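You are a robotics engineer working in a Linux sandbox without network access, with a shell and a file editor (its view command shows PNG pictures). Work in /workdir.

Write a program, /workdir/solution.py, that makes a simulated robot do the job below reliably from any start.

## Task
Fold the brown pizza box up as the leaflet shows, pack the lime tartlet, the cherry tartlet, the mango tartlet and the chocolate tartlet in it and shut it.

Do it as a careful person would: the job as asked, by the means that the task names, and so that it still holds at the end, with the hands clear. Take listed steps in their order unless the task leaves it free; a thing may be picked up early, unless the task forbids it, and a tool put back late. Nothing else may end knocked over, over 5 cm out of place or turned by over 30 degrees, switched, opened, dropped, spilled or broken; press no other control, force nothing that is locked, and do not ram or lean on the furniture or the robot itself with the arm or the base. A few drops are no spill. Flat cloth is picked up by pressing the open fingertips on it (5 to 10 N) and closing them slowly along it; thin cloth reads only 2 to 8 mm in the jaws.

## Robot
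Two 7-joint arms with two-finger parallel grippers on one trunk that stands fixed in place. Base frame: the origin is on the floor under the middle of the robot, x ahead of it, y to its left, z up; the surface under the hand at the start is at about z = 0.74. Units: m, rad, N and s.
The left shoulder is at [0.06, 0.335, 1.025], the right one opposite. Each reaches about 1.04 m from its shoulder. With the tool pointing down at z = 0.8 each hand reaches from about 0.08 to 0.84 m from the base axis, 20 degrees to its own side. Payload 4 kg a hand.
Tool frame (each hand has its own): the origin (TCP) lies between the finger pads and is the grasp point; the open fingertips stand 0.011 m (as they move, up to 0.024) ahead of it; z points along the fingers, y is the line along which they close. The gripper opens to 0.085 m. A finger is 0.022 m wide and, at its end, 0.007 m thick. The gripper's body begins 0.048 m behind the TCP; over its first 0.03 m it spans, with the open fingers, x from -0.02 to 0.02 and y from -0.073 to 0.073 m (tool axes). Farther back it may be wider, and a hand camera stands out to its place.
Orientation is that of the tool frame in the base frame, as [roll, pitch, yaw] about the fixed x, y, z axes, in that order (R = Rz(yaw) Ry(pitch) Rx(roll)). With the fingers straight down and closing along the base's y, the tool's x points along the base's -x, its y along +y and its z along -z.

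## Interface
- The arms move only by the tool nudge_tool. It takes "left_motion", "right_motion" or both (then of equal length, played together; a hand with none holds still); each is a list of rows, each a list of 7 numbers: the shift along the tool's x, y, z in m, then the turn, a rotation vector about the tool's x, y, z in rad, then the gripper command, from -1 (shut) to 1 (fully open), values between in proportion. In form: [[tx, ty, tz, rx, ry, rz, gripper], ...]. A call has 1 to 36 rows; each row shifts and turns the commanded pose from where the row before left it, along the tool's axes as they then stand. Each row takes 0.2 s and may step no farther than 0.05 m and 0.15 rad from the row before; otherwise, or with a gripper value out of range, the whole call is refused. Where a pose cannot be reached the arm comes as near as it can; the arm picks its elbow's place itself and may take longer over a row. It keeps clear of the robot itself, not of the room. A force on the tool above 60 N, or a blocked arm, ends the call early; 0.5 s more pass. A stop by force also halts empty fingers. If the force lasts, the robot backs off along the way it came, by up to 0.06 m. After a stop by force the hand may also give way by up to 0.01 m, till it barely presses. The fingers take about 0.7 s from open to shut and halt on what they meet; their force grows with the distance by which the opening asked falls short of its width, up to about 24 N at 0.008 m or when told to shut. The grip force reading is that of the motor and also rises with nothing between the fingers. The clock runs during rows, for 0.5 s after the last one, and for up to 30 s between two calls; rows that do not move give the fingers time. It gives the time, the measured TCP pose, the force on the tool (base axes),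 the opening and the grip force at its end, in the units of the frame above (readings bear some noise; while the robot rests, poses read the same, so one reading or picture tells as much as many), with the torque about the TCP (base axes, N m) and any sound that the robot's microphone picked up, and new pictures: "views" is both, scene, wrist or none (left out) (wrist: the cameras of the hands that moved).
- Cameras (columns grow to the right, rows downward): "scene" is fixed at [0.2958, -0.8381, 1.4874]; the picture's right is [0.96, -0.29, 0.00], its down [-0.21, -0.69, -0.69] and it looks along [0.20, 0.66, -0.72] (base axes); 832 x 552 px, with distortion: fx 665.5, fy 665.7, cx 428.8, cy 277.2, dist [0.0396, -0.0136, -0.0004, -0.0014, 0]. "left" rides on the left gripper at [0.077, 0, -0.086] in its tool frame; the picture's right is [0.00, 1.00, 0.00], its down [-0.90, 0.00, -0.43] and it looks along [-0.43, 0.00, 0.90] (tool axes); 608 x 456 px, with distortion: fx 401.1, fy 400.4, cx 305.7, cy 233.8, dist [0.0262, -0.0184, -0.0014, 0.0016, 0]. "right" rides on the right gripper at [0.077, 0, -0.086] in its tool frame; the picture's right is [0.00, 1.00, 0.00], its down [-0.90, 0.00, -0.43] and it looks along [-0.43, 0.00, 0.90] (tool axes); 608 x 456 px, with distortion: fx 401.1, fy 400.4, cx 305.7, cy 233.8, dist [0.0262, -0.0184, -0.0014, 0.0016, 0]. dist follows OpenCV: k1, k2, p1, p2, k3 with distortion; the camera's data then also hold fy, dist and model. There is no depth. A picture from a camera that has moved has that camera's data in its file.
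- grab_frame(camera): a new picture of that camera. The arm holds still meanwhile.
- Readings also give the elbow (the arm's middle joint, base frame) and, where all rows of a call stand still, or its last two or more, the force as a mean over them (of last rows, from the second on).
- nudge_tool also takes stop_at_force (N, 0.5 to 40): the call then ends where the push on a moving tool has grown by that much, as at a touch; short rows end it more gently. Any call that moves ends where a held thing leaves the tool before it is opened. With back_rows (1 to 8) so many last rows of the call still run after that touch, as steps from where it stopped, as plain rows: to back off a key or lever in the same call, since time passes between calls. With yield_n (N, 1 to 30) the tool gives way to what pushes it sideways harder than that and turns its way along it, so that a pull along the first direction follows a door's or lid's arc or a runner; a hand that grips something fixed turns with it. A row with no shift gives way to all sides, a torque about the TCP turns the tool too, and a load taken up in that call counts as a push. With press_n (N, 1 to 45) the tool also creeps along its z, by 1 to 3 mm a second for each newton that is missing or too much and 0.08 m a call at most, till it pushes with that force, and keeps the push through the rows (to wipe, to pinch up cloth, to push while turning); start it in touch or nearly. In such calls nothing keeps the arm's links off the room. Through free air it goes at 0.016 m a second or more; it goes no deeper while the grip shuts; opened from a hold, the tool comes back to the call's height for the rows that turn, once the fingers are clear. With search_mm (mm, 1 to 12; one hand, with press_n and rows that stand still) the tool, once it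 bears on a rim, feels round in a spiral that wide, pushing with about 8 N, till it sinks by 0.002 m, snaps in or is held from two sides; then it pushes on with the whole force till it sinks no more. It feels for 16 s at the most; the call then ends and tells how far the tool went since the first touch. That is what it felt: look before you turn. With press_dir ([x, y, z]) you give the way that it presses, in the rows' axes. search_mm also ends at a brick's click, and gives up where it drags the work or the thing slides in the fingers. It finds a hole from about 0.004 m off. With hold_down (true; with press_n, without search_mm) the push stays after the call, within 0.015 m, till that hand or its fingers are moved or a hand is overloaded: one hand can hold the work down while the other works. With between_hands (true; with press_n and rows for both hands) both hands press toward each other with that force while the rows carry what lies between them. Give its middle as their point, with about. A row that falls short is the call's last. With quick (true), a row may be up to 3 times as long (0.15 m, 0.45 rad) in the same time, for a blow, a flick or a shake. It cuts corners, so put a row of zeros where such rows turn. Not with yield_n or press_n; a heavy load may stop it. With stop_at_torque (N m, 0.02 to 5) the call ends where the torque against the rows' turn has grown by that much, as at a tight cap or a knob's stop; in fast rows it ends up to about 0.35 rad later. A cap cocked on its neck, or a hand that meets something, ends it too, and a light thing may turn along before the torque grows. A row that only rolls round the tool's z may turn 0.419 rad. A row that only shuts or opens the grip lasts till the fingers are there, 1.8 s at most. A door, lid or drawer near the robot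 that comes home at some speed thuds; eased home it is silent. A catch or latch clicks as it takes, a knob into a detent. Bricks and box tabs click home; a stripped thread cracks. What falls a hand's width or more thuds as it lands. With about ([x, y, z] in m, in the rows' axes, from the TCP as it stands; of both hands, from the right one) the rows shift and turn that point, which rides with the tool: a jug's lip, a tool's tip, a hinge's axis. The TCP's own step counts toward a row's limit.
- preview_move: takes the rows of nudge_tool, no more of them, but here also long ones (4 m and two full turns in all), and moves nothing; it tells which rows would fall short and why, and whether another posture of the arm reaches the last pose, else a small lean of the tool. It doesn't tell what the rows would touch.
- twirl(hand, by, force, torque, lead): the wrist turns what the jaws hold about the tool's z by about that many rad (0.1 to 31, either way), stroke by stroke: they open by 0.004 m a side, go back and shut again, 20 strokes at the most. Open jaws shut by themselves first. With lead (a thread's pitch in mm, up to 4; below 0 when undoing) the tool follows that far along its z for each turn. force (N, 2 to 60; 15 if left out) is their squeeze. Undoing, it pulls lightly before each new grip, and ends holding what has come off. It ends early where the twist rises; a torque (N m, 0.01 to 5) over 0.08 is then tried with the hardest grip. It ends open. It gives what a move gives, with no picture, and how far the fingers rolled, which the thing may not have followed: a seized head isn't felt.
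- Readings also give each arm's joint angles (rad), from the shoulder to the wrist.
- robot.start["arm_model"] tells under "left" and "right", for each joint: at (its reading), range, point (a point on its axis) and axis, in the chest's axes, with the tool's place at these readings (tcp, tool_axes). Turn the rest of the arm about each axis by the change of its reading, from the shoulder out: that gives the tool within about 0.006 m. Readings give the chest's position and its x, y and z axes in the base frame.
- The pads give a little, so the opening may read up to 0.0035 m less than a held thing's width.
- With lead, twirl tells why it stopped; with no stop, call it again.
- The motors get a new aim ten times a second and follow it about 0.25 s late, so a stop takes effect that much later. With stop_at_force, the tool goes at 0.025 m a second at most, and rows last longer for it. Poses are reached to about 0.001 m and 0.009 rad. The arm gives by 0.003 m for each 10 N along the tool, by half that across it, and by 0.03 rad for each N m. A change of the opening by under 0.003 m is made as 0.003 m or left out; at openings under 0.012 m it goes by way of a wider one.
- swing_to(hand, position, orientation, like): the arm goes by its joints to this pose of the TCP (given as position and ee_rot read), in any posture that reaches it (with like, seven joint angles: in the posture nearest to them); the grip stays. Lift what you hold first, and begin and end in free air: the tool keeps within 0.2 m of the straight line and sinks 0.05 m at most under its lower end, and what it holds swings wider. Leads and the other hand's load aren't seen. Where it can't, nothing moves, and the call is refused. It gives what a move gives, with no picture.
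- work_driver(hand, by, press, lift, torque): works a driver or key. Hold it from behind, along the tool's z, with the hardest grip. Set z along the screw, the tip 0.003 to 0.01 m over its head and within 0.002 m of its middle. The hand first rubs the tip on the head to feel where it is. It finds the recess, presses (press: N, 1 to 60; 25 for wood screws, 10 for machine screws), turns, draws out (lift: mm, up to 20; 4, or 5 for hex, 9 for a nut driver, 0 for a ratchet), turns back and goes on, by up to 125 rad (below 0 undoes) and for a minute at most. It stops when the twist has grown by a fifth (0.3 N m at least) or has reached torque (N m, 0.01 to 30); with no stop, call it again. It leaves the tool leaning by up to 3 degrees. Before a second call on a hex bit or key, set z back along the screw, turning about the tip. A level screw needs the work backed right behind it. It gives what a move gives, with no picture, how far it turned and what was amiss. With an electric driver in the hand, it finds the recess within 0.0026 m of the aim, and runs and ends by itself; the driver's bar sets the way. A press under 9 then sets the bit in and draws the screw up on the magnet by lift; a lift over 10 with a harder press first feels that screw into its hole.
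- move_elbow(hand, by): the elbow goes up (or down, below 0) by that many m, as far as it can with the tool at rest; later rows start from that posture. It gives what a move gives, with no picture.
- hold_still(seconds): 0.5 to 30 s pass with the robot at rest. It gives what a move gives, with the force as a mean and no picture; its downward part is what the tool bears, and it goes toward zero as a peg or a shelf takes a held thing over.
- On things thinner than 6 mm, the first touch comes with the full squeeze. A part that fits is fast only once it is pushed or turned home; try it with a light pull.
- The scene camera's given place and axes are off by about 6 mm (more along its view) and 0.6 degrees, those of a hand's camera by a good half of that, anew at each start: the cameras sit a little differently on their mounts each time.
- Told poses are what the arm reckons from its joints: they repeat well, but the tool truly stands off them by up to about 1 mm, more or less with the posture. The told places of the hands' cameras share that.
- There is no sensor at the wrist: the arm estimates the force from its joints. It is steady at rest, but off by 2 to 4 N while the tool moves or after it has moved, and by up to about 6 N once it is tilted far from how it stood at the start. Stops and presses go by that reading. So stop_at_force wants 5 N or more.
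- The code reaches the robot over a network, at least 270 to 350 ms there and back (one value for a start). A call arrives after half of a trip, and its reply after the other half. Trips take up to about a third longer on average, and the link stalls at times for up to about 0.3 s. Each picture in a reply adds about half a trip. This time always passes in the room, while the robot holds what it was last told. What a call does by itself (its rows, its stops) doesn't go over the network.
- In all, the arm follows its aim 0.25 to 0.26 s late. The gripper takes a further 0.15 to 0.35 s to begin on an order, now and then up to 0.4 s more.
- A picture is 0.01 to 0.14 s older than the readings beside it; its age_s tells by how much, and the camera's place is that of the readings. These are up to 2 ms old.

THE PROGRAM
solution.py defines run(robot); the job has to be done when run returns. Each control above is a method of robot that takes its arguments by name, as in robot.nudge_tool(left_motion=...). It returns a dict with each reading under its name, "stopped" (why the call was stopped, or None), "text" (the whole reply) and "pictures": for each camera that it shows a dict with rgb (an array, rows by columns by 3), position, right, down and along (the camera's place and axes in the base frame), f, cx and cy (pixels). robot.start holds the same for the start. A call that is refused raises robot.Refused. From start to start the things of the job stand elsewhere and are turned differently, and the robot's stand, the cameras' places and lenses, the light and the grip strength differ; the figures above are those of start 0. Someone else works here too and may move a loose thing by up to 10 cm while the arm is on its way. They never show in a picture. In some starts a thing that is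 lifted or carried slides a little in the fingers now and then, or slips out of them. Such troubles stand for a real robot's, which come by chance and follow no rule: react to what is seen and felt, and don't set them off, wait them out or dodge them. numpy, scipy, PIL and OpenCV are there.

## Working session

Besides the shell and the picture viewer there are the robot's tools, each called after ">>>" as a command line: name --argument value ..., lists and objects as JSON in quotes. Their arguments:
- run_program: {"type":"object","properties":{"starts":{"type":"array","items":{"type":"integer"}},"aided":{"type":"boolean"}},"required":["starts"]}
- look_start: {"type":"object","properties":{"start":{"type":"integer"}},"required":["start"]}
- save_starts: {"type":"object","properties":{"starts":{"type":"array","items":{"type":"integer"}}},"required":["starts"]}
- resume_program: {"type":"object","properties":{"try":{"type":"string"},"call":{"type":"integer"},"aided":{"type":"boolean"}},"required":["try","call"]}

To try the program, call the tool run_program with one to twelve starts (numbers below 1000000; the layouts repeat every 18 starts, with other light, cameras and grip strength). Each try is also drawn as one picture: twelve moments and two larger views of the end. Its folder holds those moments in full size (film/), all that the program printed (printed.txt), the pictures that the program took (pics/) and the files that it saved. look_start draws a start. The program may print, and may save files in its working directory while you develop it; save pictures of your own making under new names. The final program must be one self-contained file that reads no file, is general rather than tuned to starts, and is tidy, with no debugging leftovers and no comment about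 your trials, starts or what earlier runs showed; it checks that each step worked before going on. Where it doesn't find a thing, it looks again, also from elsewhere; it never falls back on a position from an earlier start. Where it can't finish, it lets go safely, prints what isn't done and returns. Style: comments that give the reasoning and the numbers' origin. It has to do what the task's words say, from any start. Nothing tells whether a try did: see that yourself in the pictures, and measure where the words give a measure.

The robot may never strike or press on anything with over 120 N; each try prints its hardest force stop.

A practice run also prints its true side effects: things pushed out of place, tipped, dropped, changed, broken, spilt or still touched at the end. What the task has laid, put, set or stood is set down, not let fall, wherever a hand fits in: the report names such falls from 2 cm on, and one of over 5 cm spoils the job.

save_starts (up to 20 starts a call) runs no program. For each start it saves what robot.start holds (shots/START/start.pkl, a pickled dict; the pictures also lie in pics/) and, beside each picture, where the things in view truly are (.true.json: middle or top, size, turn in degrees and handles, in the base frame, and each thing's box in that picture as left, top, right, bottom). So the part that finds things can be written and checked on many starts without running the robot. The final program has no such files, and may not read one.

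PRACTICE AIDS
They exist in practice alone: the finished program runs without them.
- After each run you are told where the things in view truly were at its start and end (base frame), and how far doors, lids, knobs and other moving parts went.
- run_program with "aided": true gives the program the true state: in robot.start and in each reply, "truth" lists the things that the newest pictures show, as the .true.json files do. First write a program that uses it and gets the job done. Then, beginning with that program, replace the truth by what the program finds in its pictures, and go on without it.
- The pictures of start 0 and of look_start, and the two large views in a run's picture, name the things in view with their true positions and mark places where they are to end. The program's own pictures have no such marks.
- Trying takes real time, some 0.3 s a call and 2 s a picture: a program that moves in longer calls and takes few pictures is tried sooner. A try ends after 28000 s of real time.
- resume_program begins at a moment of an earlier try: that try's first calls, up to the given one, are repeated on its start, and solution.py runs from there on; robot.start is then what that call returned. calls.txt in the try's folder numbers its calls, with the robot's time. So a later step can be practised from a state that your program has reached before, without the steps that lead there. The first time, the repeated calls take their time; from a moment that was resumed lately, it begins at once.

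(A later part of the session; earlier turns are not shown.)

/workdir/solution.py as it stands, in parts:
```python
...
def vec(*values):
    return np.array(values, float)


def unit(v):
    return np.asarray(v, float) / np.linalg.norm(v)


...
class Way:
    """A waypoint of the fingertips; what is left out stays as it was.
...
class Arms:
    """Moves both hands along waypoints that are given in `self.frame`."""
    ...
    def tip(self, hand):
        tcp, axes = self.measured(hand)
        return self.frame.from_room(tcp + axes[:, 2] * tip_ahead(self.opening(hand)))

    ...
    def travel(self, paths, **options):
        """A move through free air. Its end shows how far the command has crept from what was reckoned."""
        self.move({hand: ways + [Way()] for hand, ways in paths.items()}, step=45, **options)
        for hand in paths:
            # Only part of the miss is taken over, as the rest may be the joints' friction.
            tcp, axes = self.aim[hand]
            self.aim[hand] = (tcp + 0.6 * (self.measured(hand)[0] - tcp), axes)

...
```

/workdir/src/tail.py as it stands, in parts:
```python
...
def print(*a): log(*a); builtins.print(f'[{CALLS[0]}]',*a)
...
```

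View /tmp/o.png

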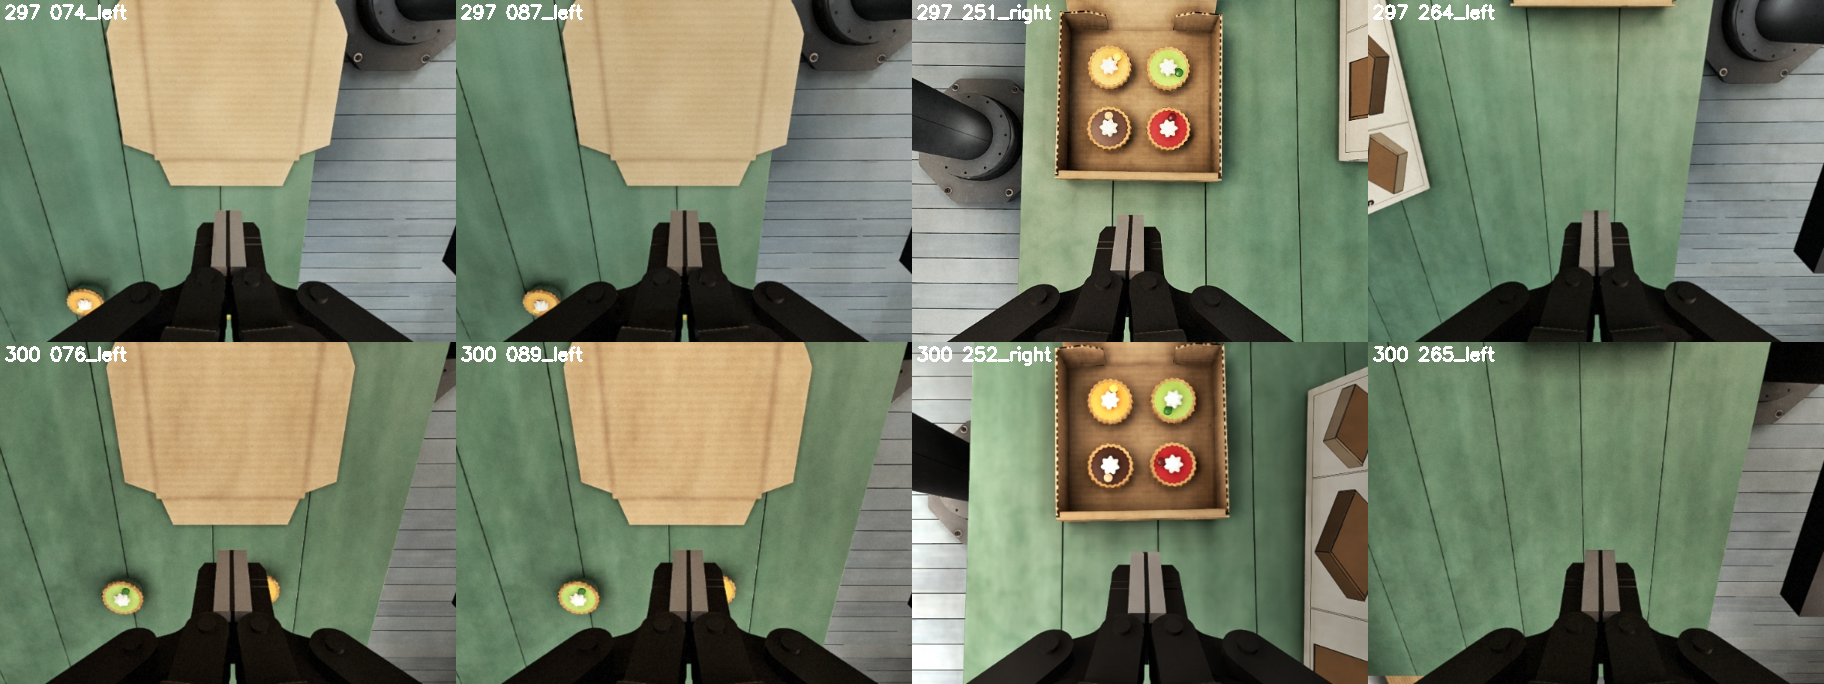

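View /workdir/runs/116_start297/film.png

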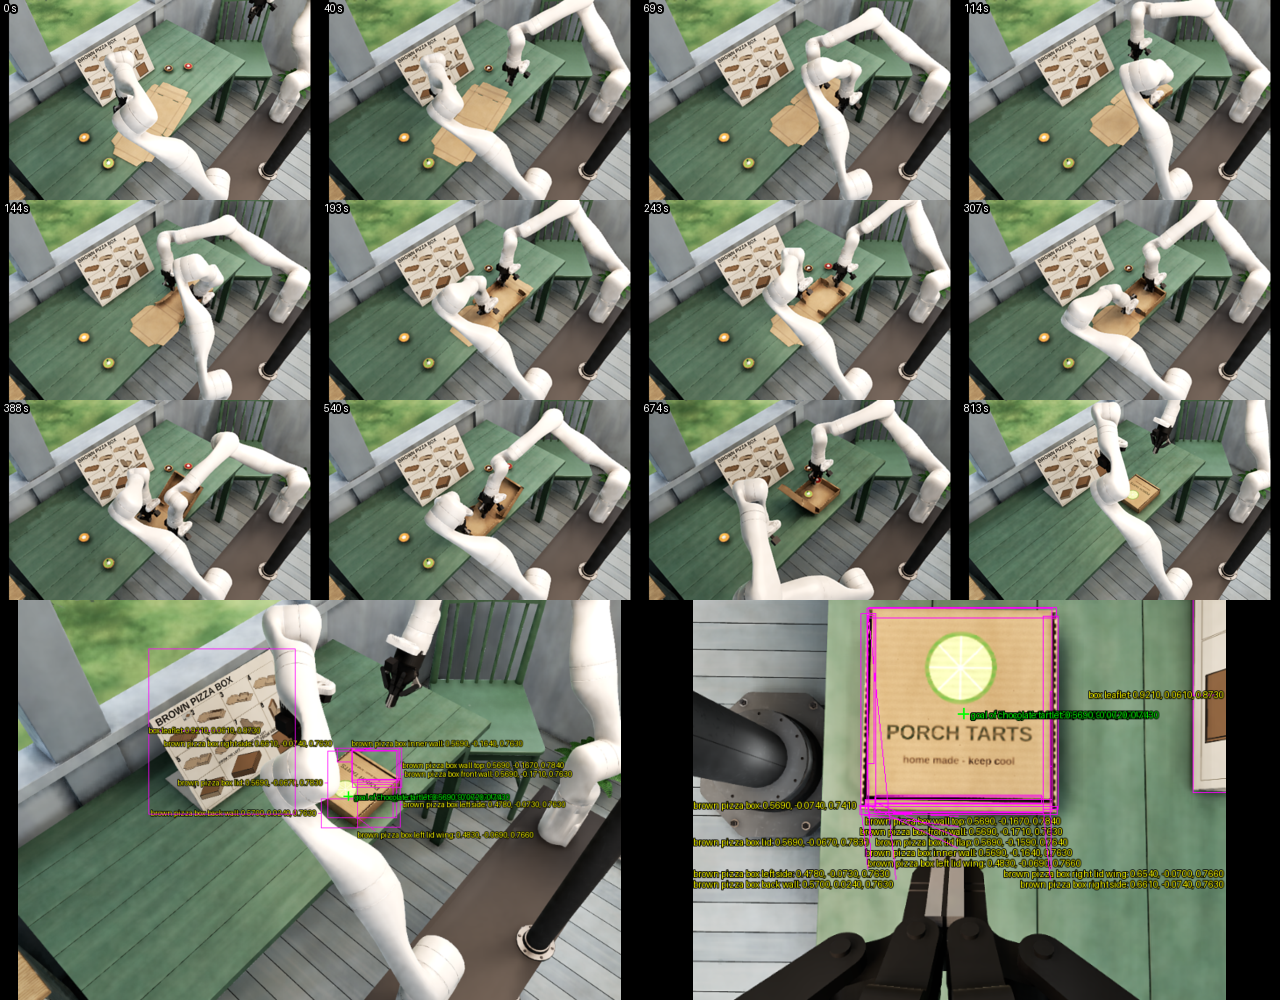

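```bash
cd /workdir; sed -n 1,184p src/p2.py; tail -2 runs/116_start297/calls.txt; tail -2 runs/116_start300/calls.txt
```

```text
# --------------------------------------------------------------------------- the arms

SHOULDERS = {'left': vec(60, 335, 285), 'right': vec(60, -335, 285)}
WRIST = 333             # from the fingertips back to the wrist's middle
REACH = vec(255, 690)   # from shoulder to wrist; the elbow stops at 230, and the arm is straight at 735
POSTURE = [-0.5, 0.2, -0.9, 1.5, 0.1, 1.5, 2.7]     # elbow out; the last joint has room for a quarter turn


def tip_ahead(gap):
    """How far the fingertips stand ahead of the TCP (mm): the fingers swing on a linkage."""
    return np.interp(gap, [0, 12, 25, 40, 55.6, 71, 85], [23.8, 24.4, 23.8, 22.3, 19.8, 15.8, 10.7])


def inward(hand, angle):
    """The level direction toward the robot, turned by `angle` toward the other hand's side."""
    return turned(Z, angle if hand == 'left' else -angle) @ -X


def leaning(side, angle):
    """Where the fingers point when the hand leans by `angle` toward a side."""
    return -Z * cosd(angle) - side * sind(angle)


class Way:
    """A waypoint of the fingertips; what is left out stays as it was.

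    along: where the fingers point; camera: the side to which the hand camera stands out;
    push: the force (N) that the fingertips are to exert there; rows: least number of 0.2 s rows.
    """

    def __init__(self, tip=None, along=None, camera=None, gap=None, push=None, rows=1):
        self.tip, self.along, self.camera = tip, along, camera
        self.gap, self.push, self.rows = gap, push, rows


class Arms:
    """Moves both hands along waypoints that are given in `self.frame`."""

    def __init__(self, robot):
        self.robot, self.reply, self.frame = robot, robot.start, ROOM
        self.model = robot.start['arm_model']
        self.gap = {hand: self.opening(hand) for hand in HANDS}
        self.clicks = 0     # how many the microphone has picked up
        self.forget_aim()

    def forget_aim(self):
        """At the start, and after a call that ends early, the command is where the hands stand."""
        self.aim = {hand: self.measured(hand) for hand in HANDS}    # the pose last commanded
        self.goal = dict(self.aim)                                  # the same without the allowance for a push
        self.push = {hand: np.zeros(3) for hand in HANDS}

    def call(self, control, **arguments):
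        try:
            self.reply = control(**arguments)
        except self.robot.Refused as refusal:
            self.forget_aim()
            raise Trouble('a move was refused (%s)' % refusal) from refusal
        self.clicks += sum(line.count('click') for line in self.reply['text'].splitlines() if 'heard' in line)

    def measured(self, hand):
        return (in_mm(self.reply[hand + '_position']),
                Rotation.from_euler('xyz', self.reply[hand + '_ee_rot']).as_matrix())

    def opening(self, hand):
        return self.reply[hand + '_finger_gap'] * 1000

    def tip(self, hand):
        tcp, axes = self.measured(hand)
        return self.frame.from_room(tcp + axes[:, 2] * tip_ahead(self.opening(hand)))

    def force(self, hand):
        """The force that the hand exerts."""
        return -np.array(self.reply[hand + '_ft_force']) @ self.frame.axes

    def give(self, hand, force):
        """Shift (mm) and turn (rad) by which the arm yields to a force at the fingertips.

        Commanding that much beyond a contact makes the arm a spring that exerts the force. The joints
        yield by 1 and 2 mrad per N m (shoulder and elbow, wrist); the rest is the task's 0.3 mm/N along
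        the tool and half that across it.
        """
        model = self.model[hand]
        turn, shift, points, axes = np.eye(3), np.zeros(3), [], []
        for point, axis, at, now in zip(np.array(model['point']), np.array(model['axis']), model['at'],
                                        self.reply[hand + '_joint angles']):
            points.append(turn @ point + shift)
            axes.append(turn @ unit(axis))
            joint = turned(unit(axis), np.degrees(now - at))
            turn, shift = turn @ joint, shift + turn @ (point - joint @ point)
        tcp, along = turn @ model['tcp'] + shift, turn @ model['tool_axes'][2]
        jacobian = np.vstack([np.cross(axes, tcp - np.array(points)).T, np.transpose(axes)])
        moment = np.cross(along * tip_ahead(0) / 1000, force)
        yields = jacobian @ (vec(1, 1, 1, 1, 2, 2, 2) * 1e-3 * (jacobian.T @ np.r_[force, moment]))
        return yields[:3] * 1000 + 0.15 * (force + along * (along @ force)), yields[3:] + 0.015 * moment

    def plan(self, hand, ways, step):
        """The commanded pose and opening of each row."""
        (tcp, axes), (goal, wanted), gap = self.aim[hand], self.goal[hand], self.gap[hand]
        tip, push, rows = goal + wanted[:, 2] * tip_ahead(gap), self.push[hand], []
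        for way in ways:
            gap = gap if way.gap is None else way.gap
            if way.tip is not None:
                tip, push = self.frame.to_room(way.tip), np.zeros(3)
            if way.push is not None:
                push = self.frame.axes @ way.push
            wanted = tool_axes(wanted[:, 2] if way.along is None else self.frame.axes @ way.along,
                               wanted[:, 0] if way.camera is None else self.frame.axes @ way.camera)
            goal = tip - wanted[:, 2] * tip_ahead(gap)
            shift, turn = self.give(hand, push)
            end, end_axes = goal + shift, Rotation.from_rotvec(turn).as_matrix() @ wanted
            swing = Rotation.from_matrix(axes.T @ end_axes).as_rotvec()
            count = max(way.rows, int(np.ceil(max(np.linalg.norm(end - tcp) / step, np.linalg.norm(swing) / 0.14))))
            rows += [(tcp + (end - tcp) * part, axes @ Rotation.from_rotvec(swing * part).as_matrix(), gap)
                     for part in np.arange(1, count + 1) / count]
            tcp, axes = end, end_axes
        self.goal[hand], self.push[hand] = (goal, wanted), push
        return rows

    def move(self, paths, step=30, **options):
        """Plays the waypoints of one hand or both, at no more than `step` mm a row."""
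        plans = {hand: self.plan(hand, ways, step) for hand, ways in paths.items()}
        count = max(map(len, plans.values()))
        for first in range(0, count, 36):
            motions = {}
            for hand, plan in plans.items():
                rows = motions[hand + '_motion'] = []
                for index in range(first, min(first + 36, count)):
                    (tcp, axes), (end, end_axes, gap) = self.aim[hand], plan[min(index, len(plan) - 1)]
                    row = [*(end - tcp) @ axes / 1000, *Rotation.from_matrix(axes.T @ end_axes).as_rotvec(),
                           np.clip(gap / 42.5 - 1, -1, 1)]
                    rows.append([float(value) for value in row])
                    self.aim[hand], self.gap[hand] = (end, end_axes), gap
            self.call(self.robot.nudge_tool, **motions, **options)
            short = [hand for hand in plans if hand + ' hand out of reach' in self.reply['text']]
            if self.reply['stopped'] or short:
                self.forget_aim()
                raise Trouble('a move ended early (%s)' % (self.reply['stopped'] or 'out of reach'))

    def travel(self, paths, **options):
        """A move through free air. Its end shows how far the command has crept from what was reckoned."""
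        self.move({hand: ways + [Way()] for hand, ways in paths.items()}, step=45, **options)
        for hand in paths:
            # Only part of the miss is taken over, as the rest may be the joints' friction.
            tcp, axes = self.aim[hand]
            self.aim[hand] = (tcp + 0.6 * (self.measured(hand)[0] - tcp), axes)

    def wait(self, seconds):
        self.call(self.robot.hold_still, seconds=seconds)

    def jaws(self, hand, gap):
        """Opens or shuts the jaws in one step while the arm keeps still; tells whether they have come to rest."""
        self.call(self.robot.nudge_tool, **{hand + '_motion': [[0.0] * 6 + [gap / 42.5 - 1]] * 4})
        self.gap[hand], first = gap, self.opening(hand)
        if self.reply['stopped']:       # a bounce at the first touch is taken for a lost grip
            self.forget_aim()
        self.wait(0.5)
        return abs(self.opening(hand) - first) < 1

    def swing(self, hand, tip):
        """Brings a hand, pointing down, to a place by its joints, in the posture that leaves its wrist free to turn."""
        self.call(self.robot.swing_to, hand=hand, position=list((tip + tip_ahead(0) * Z) / 1000 + TABLE_Z * Z),
                  orientation=[np.pi, 0, np.pi], like=POSTURE)
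        self.forget_aim()

    def overreach(self, hand, tip, along=-Z):
        """By how much (a level vector) the wrist would stand too far from the shoulder, or too near."""
        arm = self.frame.to_room(tip) - WRIST * unit(self.frame.axes @ along) - SHOULDERS[hand]
        level, limits = np.hypot(*arm[:2]), np.sqrt(np.maximum(REACH ** 2 - arm[2] ** 2, 0))
        return (level - np.clip(level, *limits)) * unit(arm * vec(1, 1, 0)) @ self.frame.axes

    def nearest(self, hand, tip, along=-Z):
        """The place nearest to `tip`, at its height, that the hand can reach."""
        return tip - self.overreach(hand, tip, along)

    def withdraw(self, height):
        """Draws both hands back along their fingers, the way they came, until they are that high."""
        paths = {}
        for hand in HANDS:
            tip, along = self.tip(hand), self.measured(hand)[1][:, 2] @ self.frame.axes
            back = np.clip((height - tip[2]) / max(-along[2], 0.1), 0, 150)
            paths[hand] = [Way(tip - min(back, 4) * along, rows=2), Way(self.nearest(hand, tip - back * along, along))]
        self.move(paths)

216 808.0 s hold_still
217 812.2 s nudge_tool
218 813.8 s hold_still
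219 817.9 s nudge_tool
```

```bash
cd /workdir; cp dev/final_115.py solution.py; cat >> solution.py <<'P'


def run(robot):
    arms = Arms(robot)
    def tell(tag):
        for t in arms.reply.get('truth', []):
            if 'ear' in t['name'] or 'tartlet' in t['name'] or 'back wall' in t['name']:
                print(tag, t)
    tell('start')
    x = arms.tip('left')[0]
    for dx, tilt, z in ((0, 0.5, 90), (70, 0.3, 80), (-70, 0.3, 80), (0, 0.0, 130)):
        along = unit(-Z - tilt * Y)
        arms.travel({'left': [Way(vec(x + dx, 110 if tilt else 40, z), along, Y, 85)]}, views='wrist')
        tell((dx, tilt))
P
python3 -m py_compile solution.py
```

```text
(no output)
```

>>> resume_program --try "116_start297" --call 217 --aided true

```text
start 297: the program crashed; ended at 818 s after 1 calls; force stops 0; side effects: none; picture: runs/117_start297/film.png
truly, at the start (base frame, m): brown pizza box middle [0.576, 0.066, 0.741], turned 13.0 degrees; lime tartlet middle [0.535, 0.48, 0.755], turned -8.0 degrees; brown pizza box inside top [0.576, 0.067, 0.743], turned 13.0 degrees; cherry tartlet middle [0.663, -0.296, 0.755], turned 88.0 degrees; mango tartlet middle [0.738, 0.47, 0.755], turned 67.0 degrees; chocolate tartlet middle [0.745, -0.199, 0.755], turned 108.0 degrees; brown pizza box lid middle [0.524, 0.291, 0.741], turned to 0.0 degrees (shut 90.0, open 0.0); brown pizza box right lid wing middle [0.625, 0.317, 0.741], turned to 0.0 degrees (shut 90.0, open 0.0); brown pizza box back wall middle [0.55, 0.181, 0.741], turned to -0.0 degrees (shut 90.0, open 0.0); brown pizza box lid flap middle [0.5, 0.397, 0.741], turned to 0.0 degrees (shut 90.0, open 0.0); brown pizza box left lid wing middle [0.423, 0.271, 0.741], turned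 to 0.0 degrees (shut 90.0, open 0.0); brown pizza box right back ear middle [0.66, 0.205, 0.741], turned to 0.0 degrees (shut 90.0, open 0.0); brown pizza box left back ear middle [0.44, 0.155, 0.741], turned to 0.0 degrees (shut 90.0, open 0.0); brown pizza box right side middle [0.686, 0.091, 0.741], turned to 0.0 degrees (shut 90.0, open 0.0); brown pizza box left side middle [0.466, 0.04, 0.741], turned to 0.0 degrees (shut 90.0, open 0.0); brown pizza box front wall middle [0.602, -0.05, 0.741], turned to -0.0 degrees (shut 90.0, open 0.0)
truly, at the end (base frame, m): brown pizza box middle [0.569, -0.074, 0.741], turned 0.0 degrees; brown pizza box inside top [0.569, -0.072, 0.743], turned 0.0 degrees; brown pizza box back wall middle [0.57, 0.024, 0.763], turned to 87.5 degrees (shut 90.0, open 0.0); brown pizza box lid middle [0.569, -0.067, 0.783], turned to 93.5 degrees (shut 90.0, open 0.0); brown pizza box wall top middle [0.569, -0.167, 0.784], turned to 91.2 degrees (shut 90.0, open 0.0); brown pizza box left lid wing middle [0.483, -0.069, 0.766], turned to 93.9 degrees (shut 90.0, open 0.0); brown pizza box right lid wing middle [0.654, -0.07, 0.766], turned to 96.2 degrees (shut 90.0, open 0.0); brown pizza box left side middle [0.478, -0.073, 0.763], turned to 89.7 degrees (shut 90.0, open 0.0); brown pizza box right side middle [0.661, -0.074, 0.763], turned to 89.3 degrees (shut 90.0, open 0.0); brown pizza box front wall middle [0.569, -0.171, 0.763], turned to 89.3 degrees (shut 90.0, open 0.0); brown pizza box lid flap middle [0.569, -0.159, 0.764], turned to 86.2 degrees (shut 90.0, open 0.0); brown pizza box inner wall middle [0.569, -0.164, 0.763], turned to 87.8 degrees (shut 90.0, open 0.0); box leaflet middle [0.921, 0.061, 0.873], turned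 -92.0 degrees
truly, parts that move: brown pizza box lid turns from 90 (shut) to 0 (open) degrees: 0 at the start, -1.1 to 93.5 on the way, 93.5 at the end; brown pizza box right lid wing turns from 90 (shut) to 0 (open) degrees: 0 at the start, 0 to 161.1 on the way, 96.2 at the end; brown pizza box back wall turns from 90 (shut) to 0 (open) degrees: -0 at the start, -0.2 to 90.7 on the way, 87.5 at the end; brown pizza box lid flap turns from 90 (shut) to 0 (open) degrees: 0 at the start, 0 to 115.3 on the way, 86.2 at the end; brown pizza box left lid wing turns from 90 (shut) to 0 (open) degrees: 0 at the start, 0 to 157.5 on the way, 93.9 at the end; brown pizza box right back ear turns from 90 (shut) to 0 (open) degrees: 0 at the start, -27.9 to 144.8 on the way, 85.3 at the end; brown pizza box left back ear turns from 90 (shut) to 0 (open) degrees: 0 at the start, -27.6 to 148.3 on the way, 89.4 at the end; brown pizza box right side turns from 90 (shut) to 0 (open) degrees: 0 at the start, 0 to 146.6 on the way, 89.3 at the end
start {'name': 'lime tartlet', 'centre': [0.603, -0.035, 0.758], 'size': [0.054, 0.054, 0.03], 'yaw': -9.0, 'tilt': 0, 'foot_top_z': [0.743, 0.773]}
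start {'name': 'cherry tartlet', 'centre': [0.604, -0.109, 0.758], 'size': [0.054, 0.054, 0.03], 'yaw': 88.0, 'tilt': 0, 'foot_top_z': [0.743, 0.773]}
start {'name': 'mango tartlet', 'centre': [0.532, -0.034, 0.758], 'size': [0.054, 0.054, 0.03], 'yaw': 67.0, 'tilt': 0, 'foot_top_z': [0.743, 0.773]}
start {'name': 'chocolate tartlet', 'centre': [0.533, -0.109, 0.758], 'size': [0.054, 0.054, 0.03], 'yaw': 108.0, 'tilt': 0, 'foot_top_z': [0.743, 0.773]}
start {'name': 'brown pizza box left front ear', 'centre': [0.504, -0.167, 0.763], 'handles': [[0.525, -0.167, 0.754]], 'moves': 'turns', 'axis': [-0.01, 0.0, 1.0], 'pivot': [0.477, -0.167, 0.764], 'now': 89.5, 'shut_open': [90.0, 0.0]}
start {'name': 'brown pizza box right front ear', 'centre': [0.633, -0.168, 0.763], 'handles': [[0.612, -0.168, 0.759]], 'moves': 'turns', 'axis': [-0.01, 0.0, -1.0], 'pivot': [0.66, -0.168, 0.764], 'now': 89.5, 'shut_open': [90.0, 0.0]}
Traceback (most recent call last):
  File "solution.py", line 1647, in run
    arms.travel({'left': [Way(vec(x + dx, 110 if tilt else 40, z), along, Y, 85)]}, views='wrist')
    ~~~~~~~~~~~^^^^^^^^^^^^^^^^^^^^^^^^^^^^^^^^^^^^^^^^^^^^^^^^^^^^^^^^^^^^^^^^^^^^^^^^^^^^^^^^^^^
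  File "solution.py", line 229, in travel
    self.move({hand: ways + [Way()] for hand, ways in paths.items()}, step=45, **options)
    ~~~~~~~~~^^^^^^^^^^^^^^^^^^^^^^^^^^^^^^^^^^^^^^^^^^^^^^^^^^^^^^^^^^^^^^^^^^^^^^^^^^^^
  File "solution.py", line 225, in move
    raise Trouble('a move ended early (%s)' % (self.reply['stopped'] or 'out of reach'))
<run_path>.Trouble: a move ended early (out of reach)
```

```bash
cd /workdir; cp dev/final_115.py solution.py; cat >> solution.py <<'P'


def run(robot):
    arms = Arms(robot)
    def tell(tag):
        for t in arms.reply.get('truth', []):
            if 'back ear' in t['name'] or 'back wall' in t['name']:
                print(tag, t['name'], t['centre'], t['now'], t.get('handles'))
    tell('start')
    x = arms.tip('left')[0]
    for dx, y, tilt, z, cam in ((0, 140, 1.2, 70, -Y), (70, 100, 1.2, 50, -Y), (-70, 100, 1.2, 50, -Y), (85, 20, 0.0, 75, -X), (-85, 20, 0.0, 75, -X)):
        along = unit(-Z - tilt * Y)
        with suppress(Trouble):
            arms.travel({'left': [Way(vec(x + dx, y, 120)), Way(vec(x + dx, y, z), along, -X, 85)]}, views='wrist')
        tell((dx, tilt))
P
python3 -m py_compile solution.py
```

```text
(no output)
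```

>>> resume_program --try "116_start297" --call 217 --aided true

```text
start 297: the program ran to its end; ended at 828 s after 5 calls; force stops 0; side effects: none; picture: runs/118_start297/film.png
truly, at the start (base frame, m): brown pizza box middle [0.576, 0.066, 0.741], turned 13.0 degrees; lime tartlet middle [0.535, 0.48, 0.755], turned -8.0 degrees; brown pizza box inside top [0.576, 0.067, 0.743], turned 13.0 degrees; cherry tartlet middle [0.663, -0.296, 0.755], turned 88.0 degrees; mango tartlet middle [0.738, 0.47, 0.755], turned 67.0 degrees; chocolate tartlet middle [0.745, -0.199, 0.755], turned 108.0 degrees; brown pizza box lid middle [0.524, 0.291, 0.741], turned to 0.0 degrees (shut 90.0, open 0.0); brown pizza box right lid wing middle [0.625, 0.317, 0.741], turned to 0.0 degrees (shut 90.0, open 0.0); brown pizza box back wall middle [0.55, 0.181, 0.741], turned to -0.0 degrees (shut 90.0, open 0.0); brown pizza box lid flap middle [0.5, 0.397, 0.741], turned to 0.0 degrees (shut 90.0, open 0.0); brown pizza box left lid wing middle [0.423, 0.271, 0.741], turned to 0.0 degrees (shut 90.0, open 0.0); brown pizza box right back ear middle [0.66, 0.205, 0.741], turned to 0.0 degrees (shut 90.0, open 0.0); brown pizza box left back ear middle [0.44, 0.155, 0.741], turned to 0.0 degrees (shut 90.0, open 0.0); brown pizza box right side middle [0.686, 0.091, 0.741], turned to 0.0 degrees (shut 90.0, open 0.0); brown pizza box left side middle [0.466, 0.04, 0.741], turned to 0.0 degrees (shut 90.0, open 0.0); brown pizza box front wall middle [0.602, -0.05, 0.741], turned to -0.0 degrees (shut 90.0, open 0.0)
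truly, at the end (base frame, m): brown pizza box middle [0.569, -0.074, 0.741], turned 0.0 degrees; brown pizza box inside top [0.569, -0.072, 0.743], turned 0.0 degrees; brown pizza box left back ear middle [0.502, 0.02, 0.763], turned to 89.4 degrees (shut 90.0, open 0.0); brown pizza box back wall middle [0.57, 0.024, 0.763], turned to 87.5 degrees (shut 90.0, open 0.0); brown pizza box left lid wing middle [0.483, -0.069, 0.766], turned to 93.9 degrees (shut 90.0, open 0.0); brown pizza box left side middle [0.478, -0.073, 0.763], turned to 89.7 degrees (shut 90.0, open 0.0); brown pizza box lid middle [0.569, -0.067, 0.783], turned to 93.5 degrees (shut 90.0, open 0.0); brown pizza box right lid wing middle [0.654, -0.07, 0.766], turned to 96.2 degrees (shut 90.0, open 0.0); brown pizza box lid flap middle [0.569, -0.159, 0.764], turned to 86.2 degrees (shut 90.0, open 0.0); brown pizza box wall top middle [0.569, -0.167, 0.784], turned to 91.2 degrees (shut 90.0, open 0.0); brown pizza box right side middle [0.661, -0.074, 0.763], turned to 89.3 degrees (shut 90.0, open 0.0); brown pizza box inner wall middle [0.569, -0.164, 0.763], turned to 87.8 degrees (shut 90.0, open 0.0); brown pizza box front wall middle [0.569, -0.171, 0.763], turned to 89.3 degrees (shut 90.0, open 0.0); box leaflet middle [0.921, 0.061, 0.873], turned -92.0 degrees
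truly, parts that move: brown pizza box lid turns from 90 (shut) to 0 (open) degrees: 0 at the start, 0 to 93.5 on the way, 93.5 at the end; brown pizza box right lid wing turns from 90 (shut) to 0 (open) degrees: 0 at the start, 0 to 96.2 on the way, 96.2 at the end; brown pizza box back wall turns from 90 (shut) to 0 (open) degrees: -0 at the start, -0 to 87.5 on the way, 87.5 at the end; brown pizza box lid flap turns from 90 (shut) to 0 (open) degrees: 0 at the start, 0 to 86.2 on the way, 86.2 at the end; brown pizza box left lid wing turns from 90 (shut) to 0 (open) degrees: 0 at the start, 0 to 93.9 on the way, 93.9 at the end; brown pizza box right back ear turns from 90 (shut) to 0 (open) degrees: 0 at the start, 0 to 89.3 on the way, 89.3 at the end; brown pizza box left back ear turns from 90 (shut) to 0 (open) degrees: 0 at the start, 0 to 89.4 on the way, 89.4 at the end; brown pizza box right side turns from 90 (shut) to 0 (open) degrees: 0 at the start, 0 to 89.3 on the way, 89.3 at the end
start brown pizza box back wall [0.57, 0.024, 0.763] 87.5 None
(0, 1.2) brown pizza box back wall [0.57, 0.024, 0.763] 87.5 None
(0, 1.2) brown pizza box left back ear [0.502, 0.02, 0.763] 89.4 [[0.521, 0.02, 0.754]]
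(70, 1.2) brown pizza box back wall [0.57, 0.024, 0.763] 87.5 None
(-70, 1.2) brown pizza box left back ear [0.502, 0.02, 0.763] 89.4 [[0.521, 0.02, 0.754]]
(-70, 1.2) brown pizza box back wall [0.57, 0.024, 0.763] 87.5 None
(85, 0.0) brown pizza box right back ear [0.637, 0.019, 0.763] 89.3 [[0.619, 0.02, 0.759]]
(85, 0.0) brown pizza box back wall [0.57, 0.024, 0.763] 87.5 None
(-85, 0.0) brown pizza box left back ear [0.502, 0.02, 0.763] 89.4 [[0.521, 0.02, 0.754]]
(-85, 0.0) brown pizza box back wall [0.57, 0.024, 0.763] 87.5 None
```

```bash
cd /workdir; cp dev/final_115.py solution.py; md5sum solution.py runs/116_start303/solution.py runs/115_start280/solution.py
for d in 115_start281 116_start293 116_start299 115_start282 116_start292 116_start300; do echo $d; ls runs/$d/pics | grep png | sed 's/.png//;s/left/L/;s/right/R/' | tr '\n' ' '; echo; done; ls runs/118_start297/pics | grep png
```

```text
eb3315e7395ba165c988a29fa1adad57  solution.py
eb3315e7395ba165c988a29fa1adad57  runs/116_start303/solution.py
eb3315e7395ba165c988a29fa1adad57  runs/115_start280/solution.py
115_start281
000_L 000_R 000_scene 001_L 001_R 002_L 002_R 004_L 004_R 010_L 010_R 033_L 033_R 054_L 054_R 069_L 069_R 082_L 082_R 107_L 107_R 117_L 117_R 138_L 138_R 159_L 159_R 178_L 178_R 184_L 184_R 193_L 193_R 195_L 206_L 206_R 207_L 207_R 208_L 208_R 209_L 209_R 210_L 210_R 211_L 211_R 214_L 224_L 224_R 227_R 237_L 237_R 240_L 250_L 250_R 253_R 263_L 263_R 276_L 276_R 
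116_start293
000_L 000_R 000_scene 001_L 001_R 002_L 002_R 004_L 004_R 006_L 006_R 009_R 023_L 023_R 030_L 030_R 052_L 052_R 073_L 073_R 086_L 086_R 099_L 099_R 124_L 124_R 133_L 133_R 154_L 154_R 174_L 174_R 189_L 189_R 197_L 197_R 206_L 206_R 212_L 212_R 220_L 220_R 223_L 234_L 234_R 237_R 239_R 240_R 250_L 250_R 251_L 251_R 253_L 253_R 254_L 254_R 255_L 255_R 256_L 256_R 258_R 269_L 269_R 271_L 283_L 283_R 285_R 295_L 295_R 308_L 308_R 
116_start299
000_L 000_R 000_scene 001_L 001_R 002_L 002_R 004_L 004_R 011_L 011_R 034_L 034_R 055_L 055_R 070_L 070_R 083_L 083_R 108_L 108_R 118_L 118_R 140_L 140_R 161_L 161_R 180_L 180_R 186_L 186_R 195_L 195_R 197_L 208_L 208_R 210_R 221_L 221_R 222_L 222_R 223_L 223_R 224_L 224_R 225_L 225_R 226_L 226_R 229_R 239_L 239_R 242_L 252_L 252_R 254_R 257_R 258_R 269_L 269_R 282_L 282_R 
115_start282
000_L 000_R 000_scene 001_L 001_R 002_L 002_R 004_L 004_R 008_L 022_L 022_R 028_L 028_R 052_L 052_R 072_L 072_R 085_L 085_R 098_L 098_R 123_L 123_R 132_L 132_R 155_L 155_R 176_L 176_R 195_L 195_R 201_L 201_R 210_L 210_R 212_L 224_L 224_R 226_R 237_L 237_R 239_L 241_L 241_R 243_L 243_R 246_L 256_L 256_R 259_R 269_L 269_R 282_L 282_R 
116_start292
000_L 000_R 000_scene 001_L 001_R 002_L 002_R 004_L 004_R 006_L 006_R 009_L 012_L 012_R 013_L 013_R 016_L 016_R 019_L 032_L 032_R 039_L 039_R 060_L 060_R 080_L 080_R 093_L 093_R 106_L 106_R 131_L 131_R 140_L 140_R 161_L 161_R 182_L 182_R 201_L 201_R 207_L 207_R 215_L 215_R 218_L 229_L 229_R 232_R 242_L 242_R 245_L 257_L 257_R 259_R 269_L 269_R 283_L 283_R 
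116_start300
000_L 000_R 000_scene 001_L 001_R 002_L 002_R 004_L 004_R 007_L 010_L 010_R 013_L 013_R 019_L 019_R 042_L 042_R 063_L 063_R 076_L 076_R 089_L 089_R 115_L 115_R 124_L 124_R 145_L 145_R 165_L 165_R 184_L 184_R 191_L 191_R 199_L 199_R 201_L 213_L 213_R 216_R 226_L 226_R 229_L 239_L 239_R 242_R 252_L 252_R 265_L 265_R 
266_left.png
266_right.png
267_left.png
268_left.png
269_left.png
270_left.png
271_left.png
```

```bash
cd /workdir; python3 - <<'P'
import cv2,numpy as np
items=[('118_start297','267_left'),('115_start281','195_left'),('115_start281','206_left'),('115_start281','214_left'),
('116_start293','189_left'),('116_start293','240_right'),('116_start293','250_right'),('116_start293','258_right'),
('116_start293','197_left'),('116_start299','210_right'),('116_start299','221_left'),('116_start299','229_right')]
ims=[]
for d,n in items:
    im=cv2.resize(cv2.imread(f'runs/{d}/pics/{n}.png'),(400,300)); cv2.putText(im,d[-3:]+' '+n,(4,18),0,.6,(255,255,255),2); ims.append(im)
cv2.imwrite('/tmp/o.png',np.vstack([np.hstack(ims[i:i+4]) for i in range(0,12,4)]))
P
```

```text
(no output)
```

View /tmp/o.png

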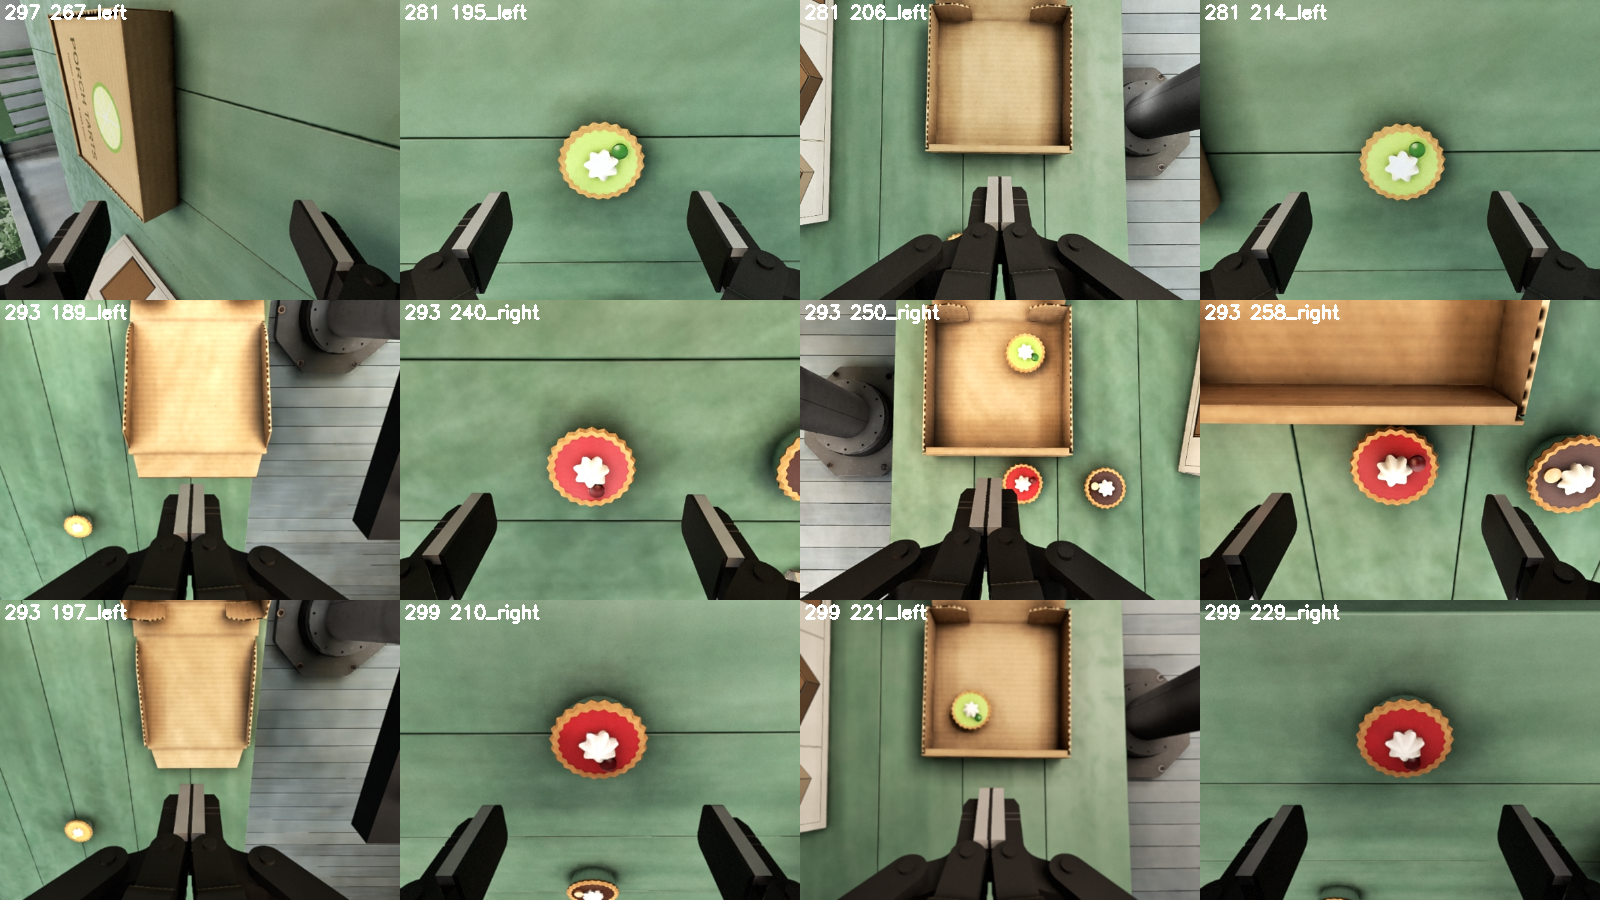

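```bash
cd /workdir; md5sum solution.py runs/116_start303/solution.py; wc -l solution.py; grep -n "^import\|^from" solution.py; echo ---; grep -n -i "open(\|truth\|pickle\|imread\|imwrite\|print(\|trial\|start [0-9]\|earlier run\|TODO\|debug" solution.py; awk 'length>120' solution.py | wc -l; python3 -m py_compile solution.py && echo compiles
```

```text
eb3315e7395ba165c988a29fa1adad57  solution.py
eb3315e7395ba165c988a29fa1adad57  runs/116_start303/solution.py
1634 solution.py
14:from contextlib import suppress
16:import cv2
17:import numpy as np
18:from scipy.spatial import KDTree
19:from scipy.spatial.transform import Rotation
---
496:    def misses(trial):
497:        points = rim(box.with_values(names, trial[:count]))[0]
498:        tried = {id(mount): part for mount, part in zip(mounts, trial[count:].reshape(-1, 6))}
1621:                print('  trouble:', trouble)
1632:            print('Not done: ' + '; '.join(step[0] for step in steps[index:]) + '.')
1634:    print('Done: the box is folded, packed and shut.')
0
compiles
```

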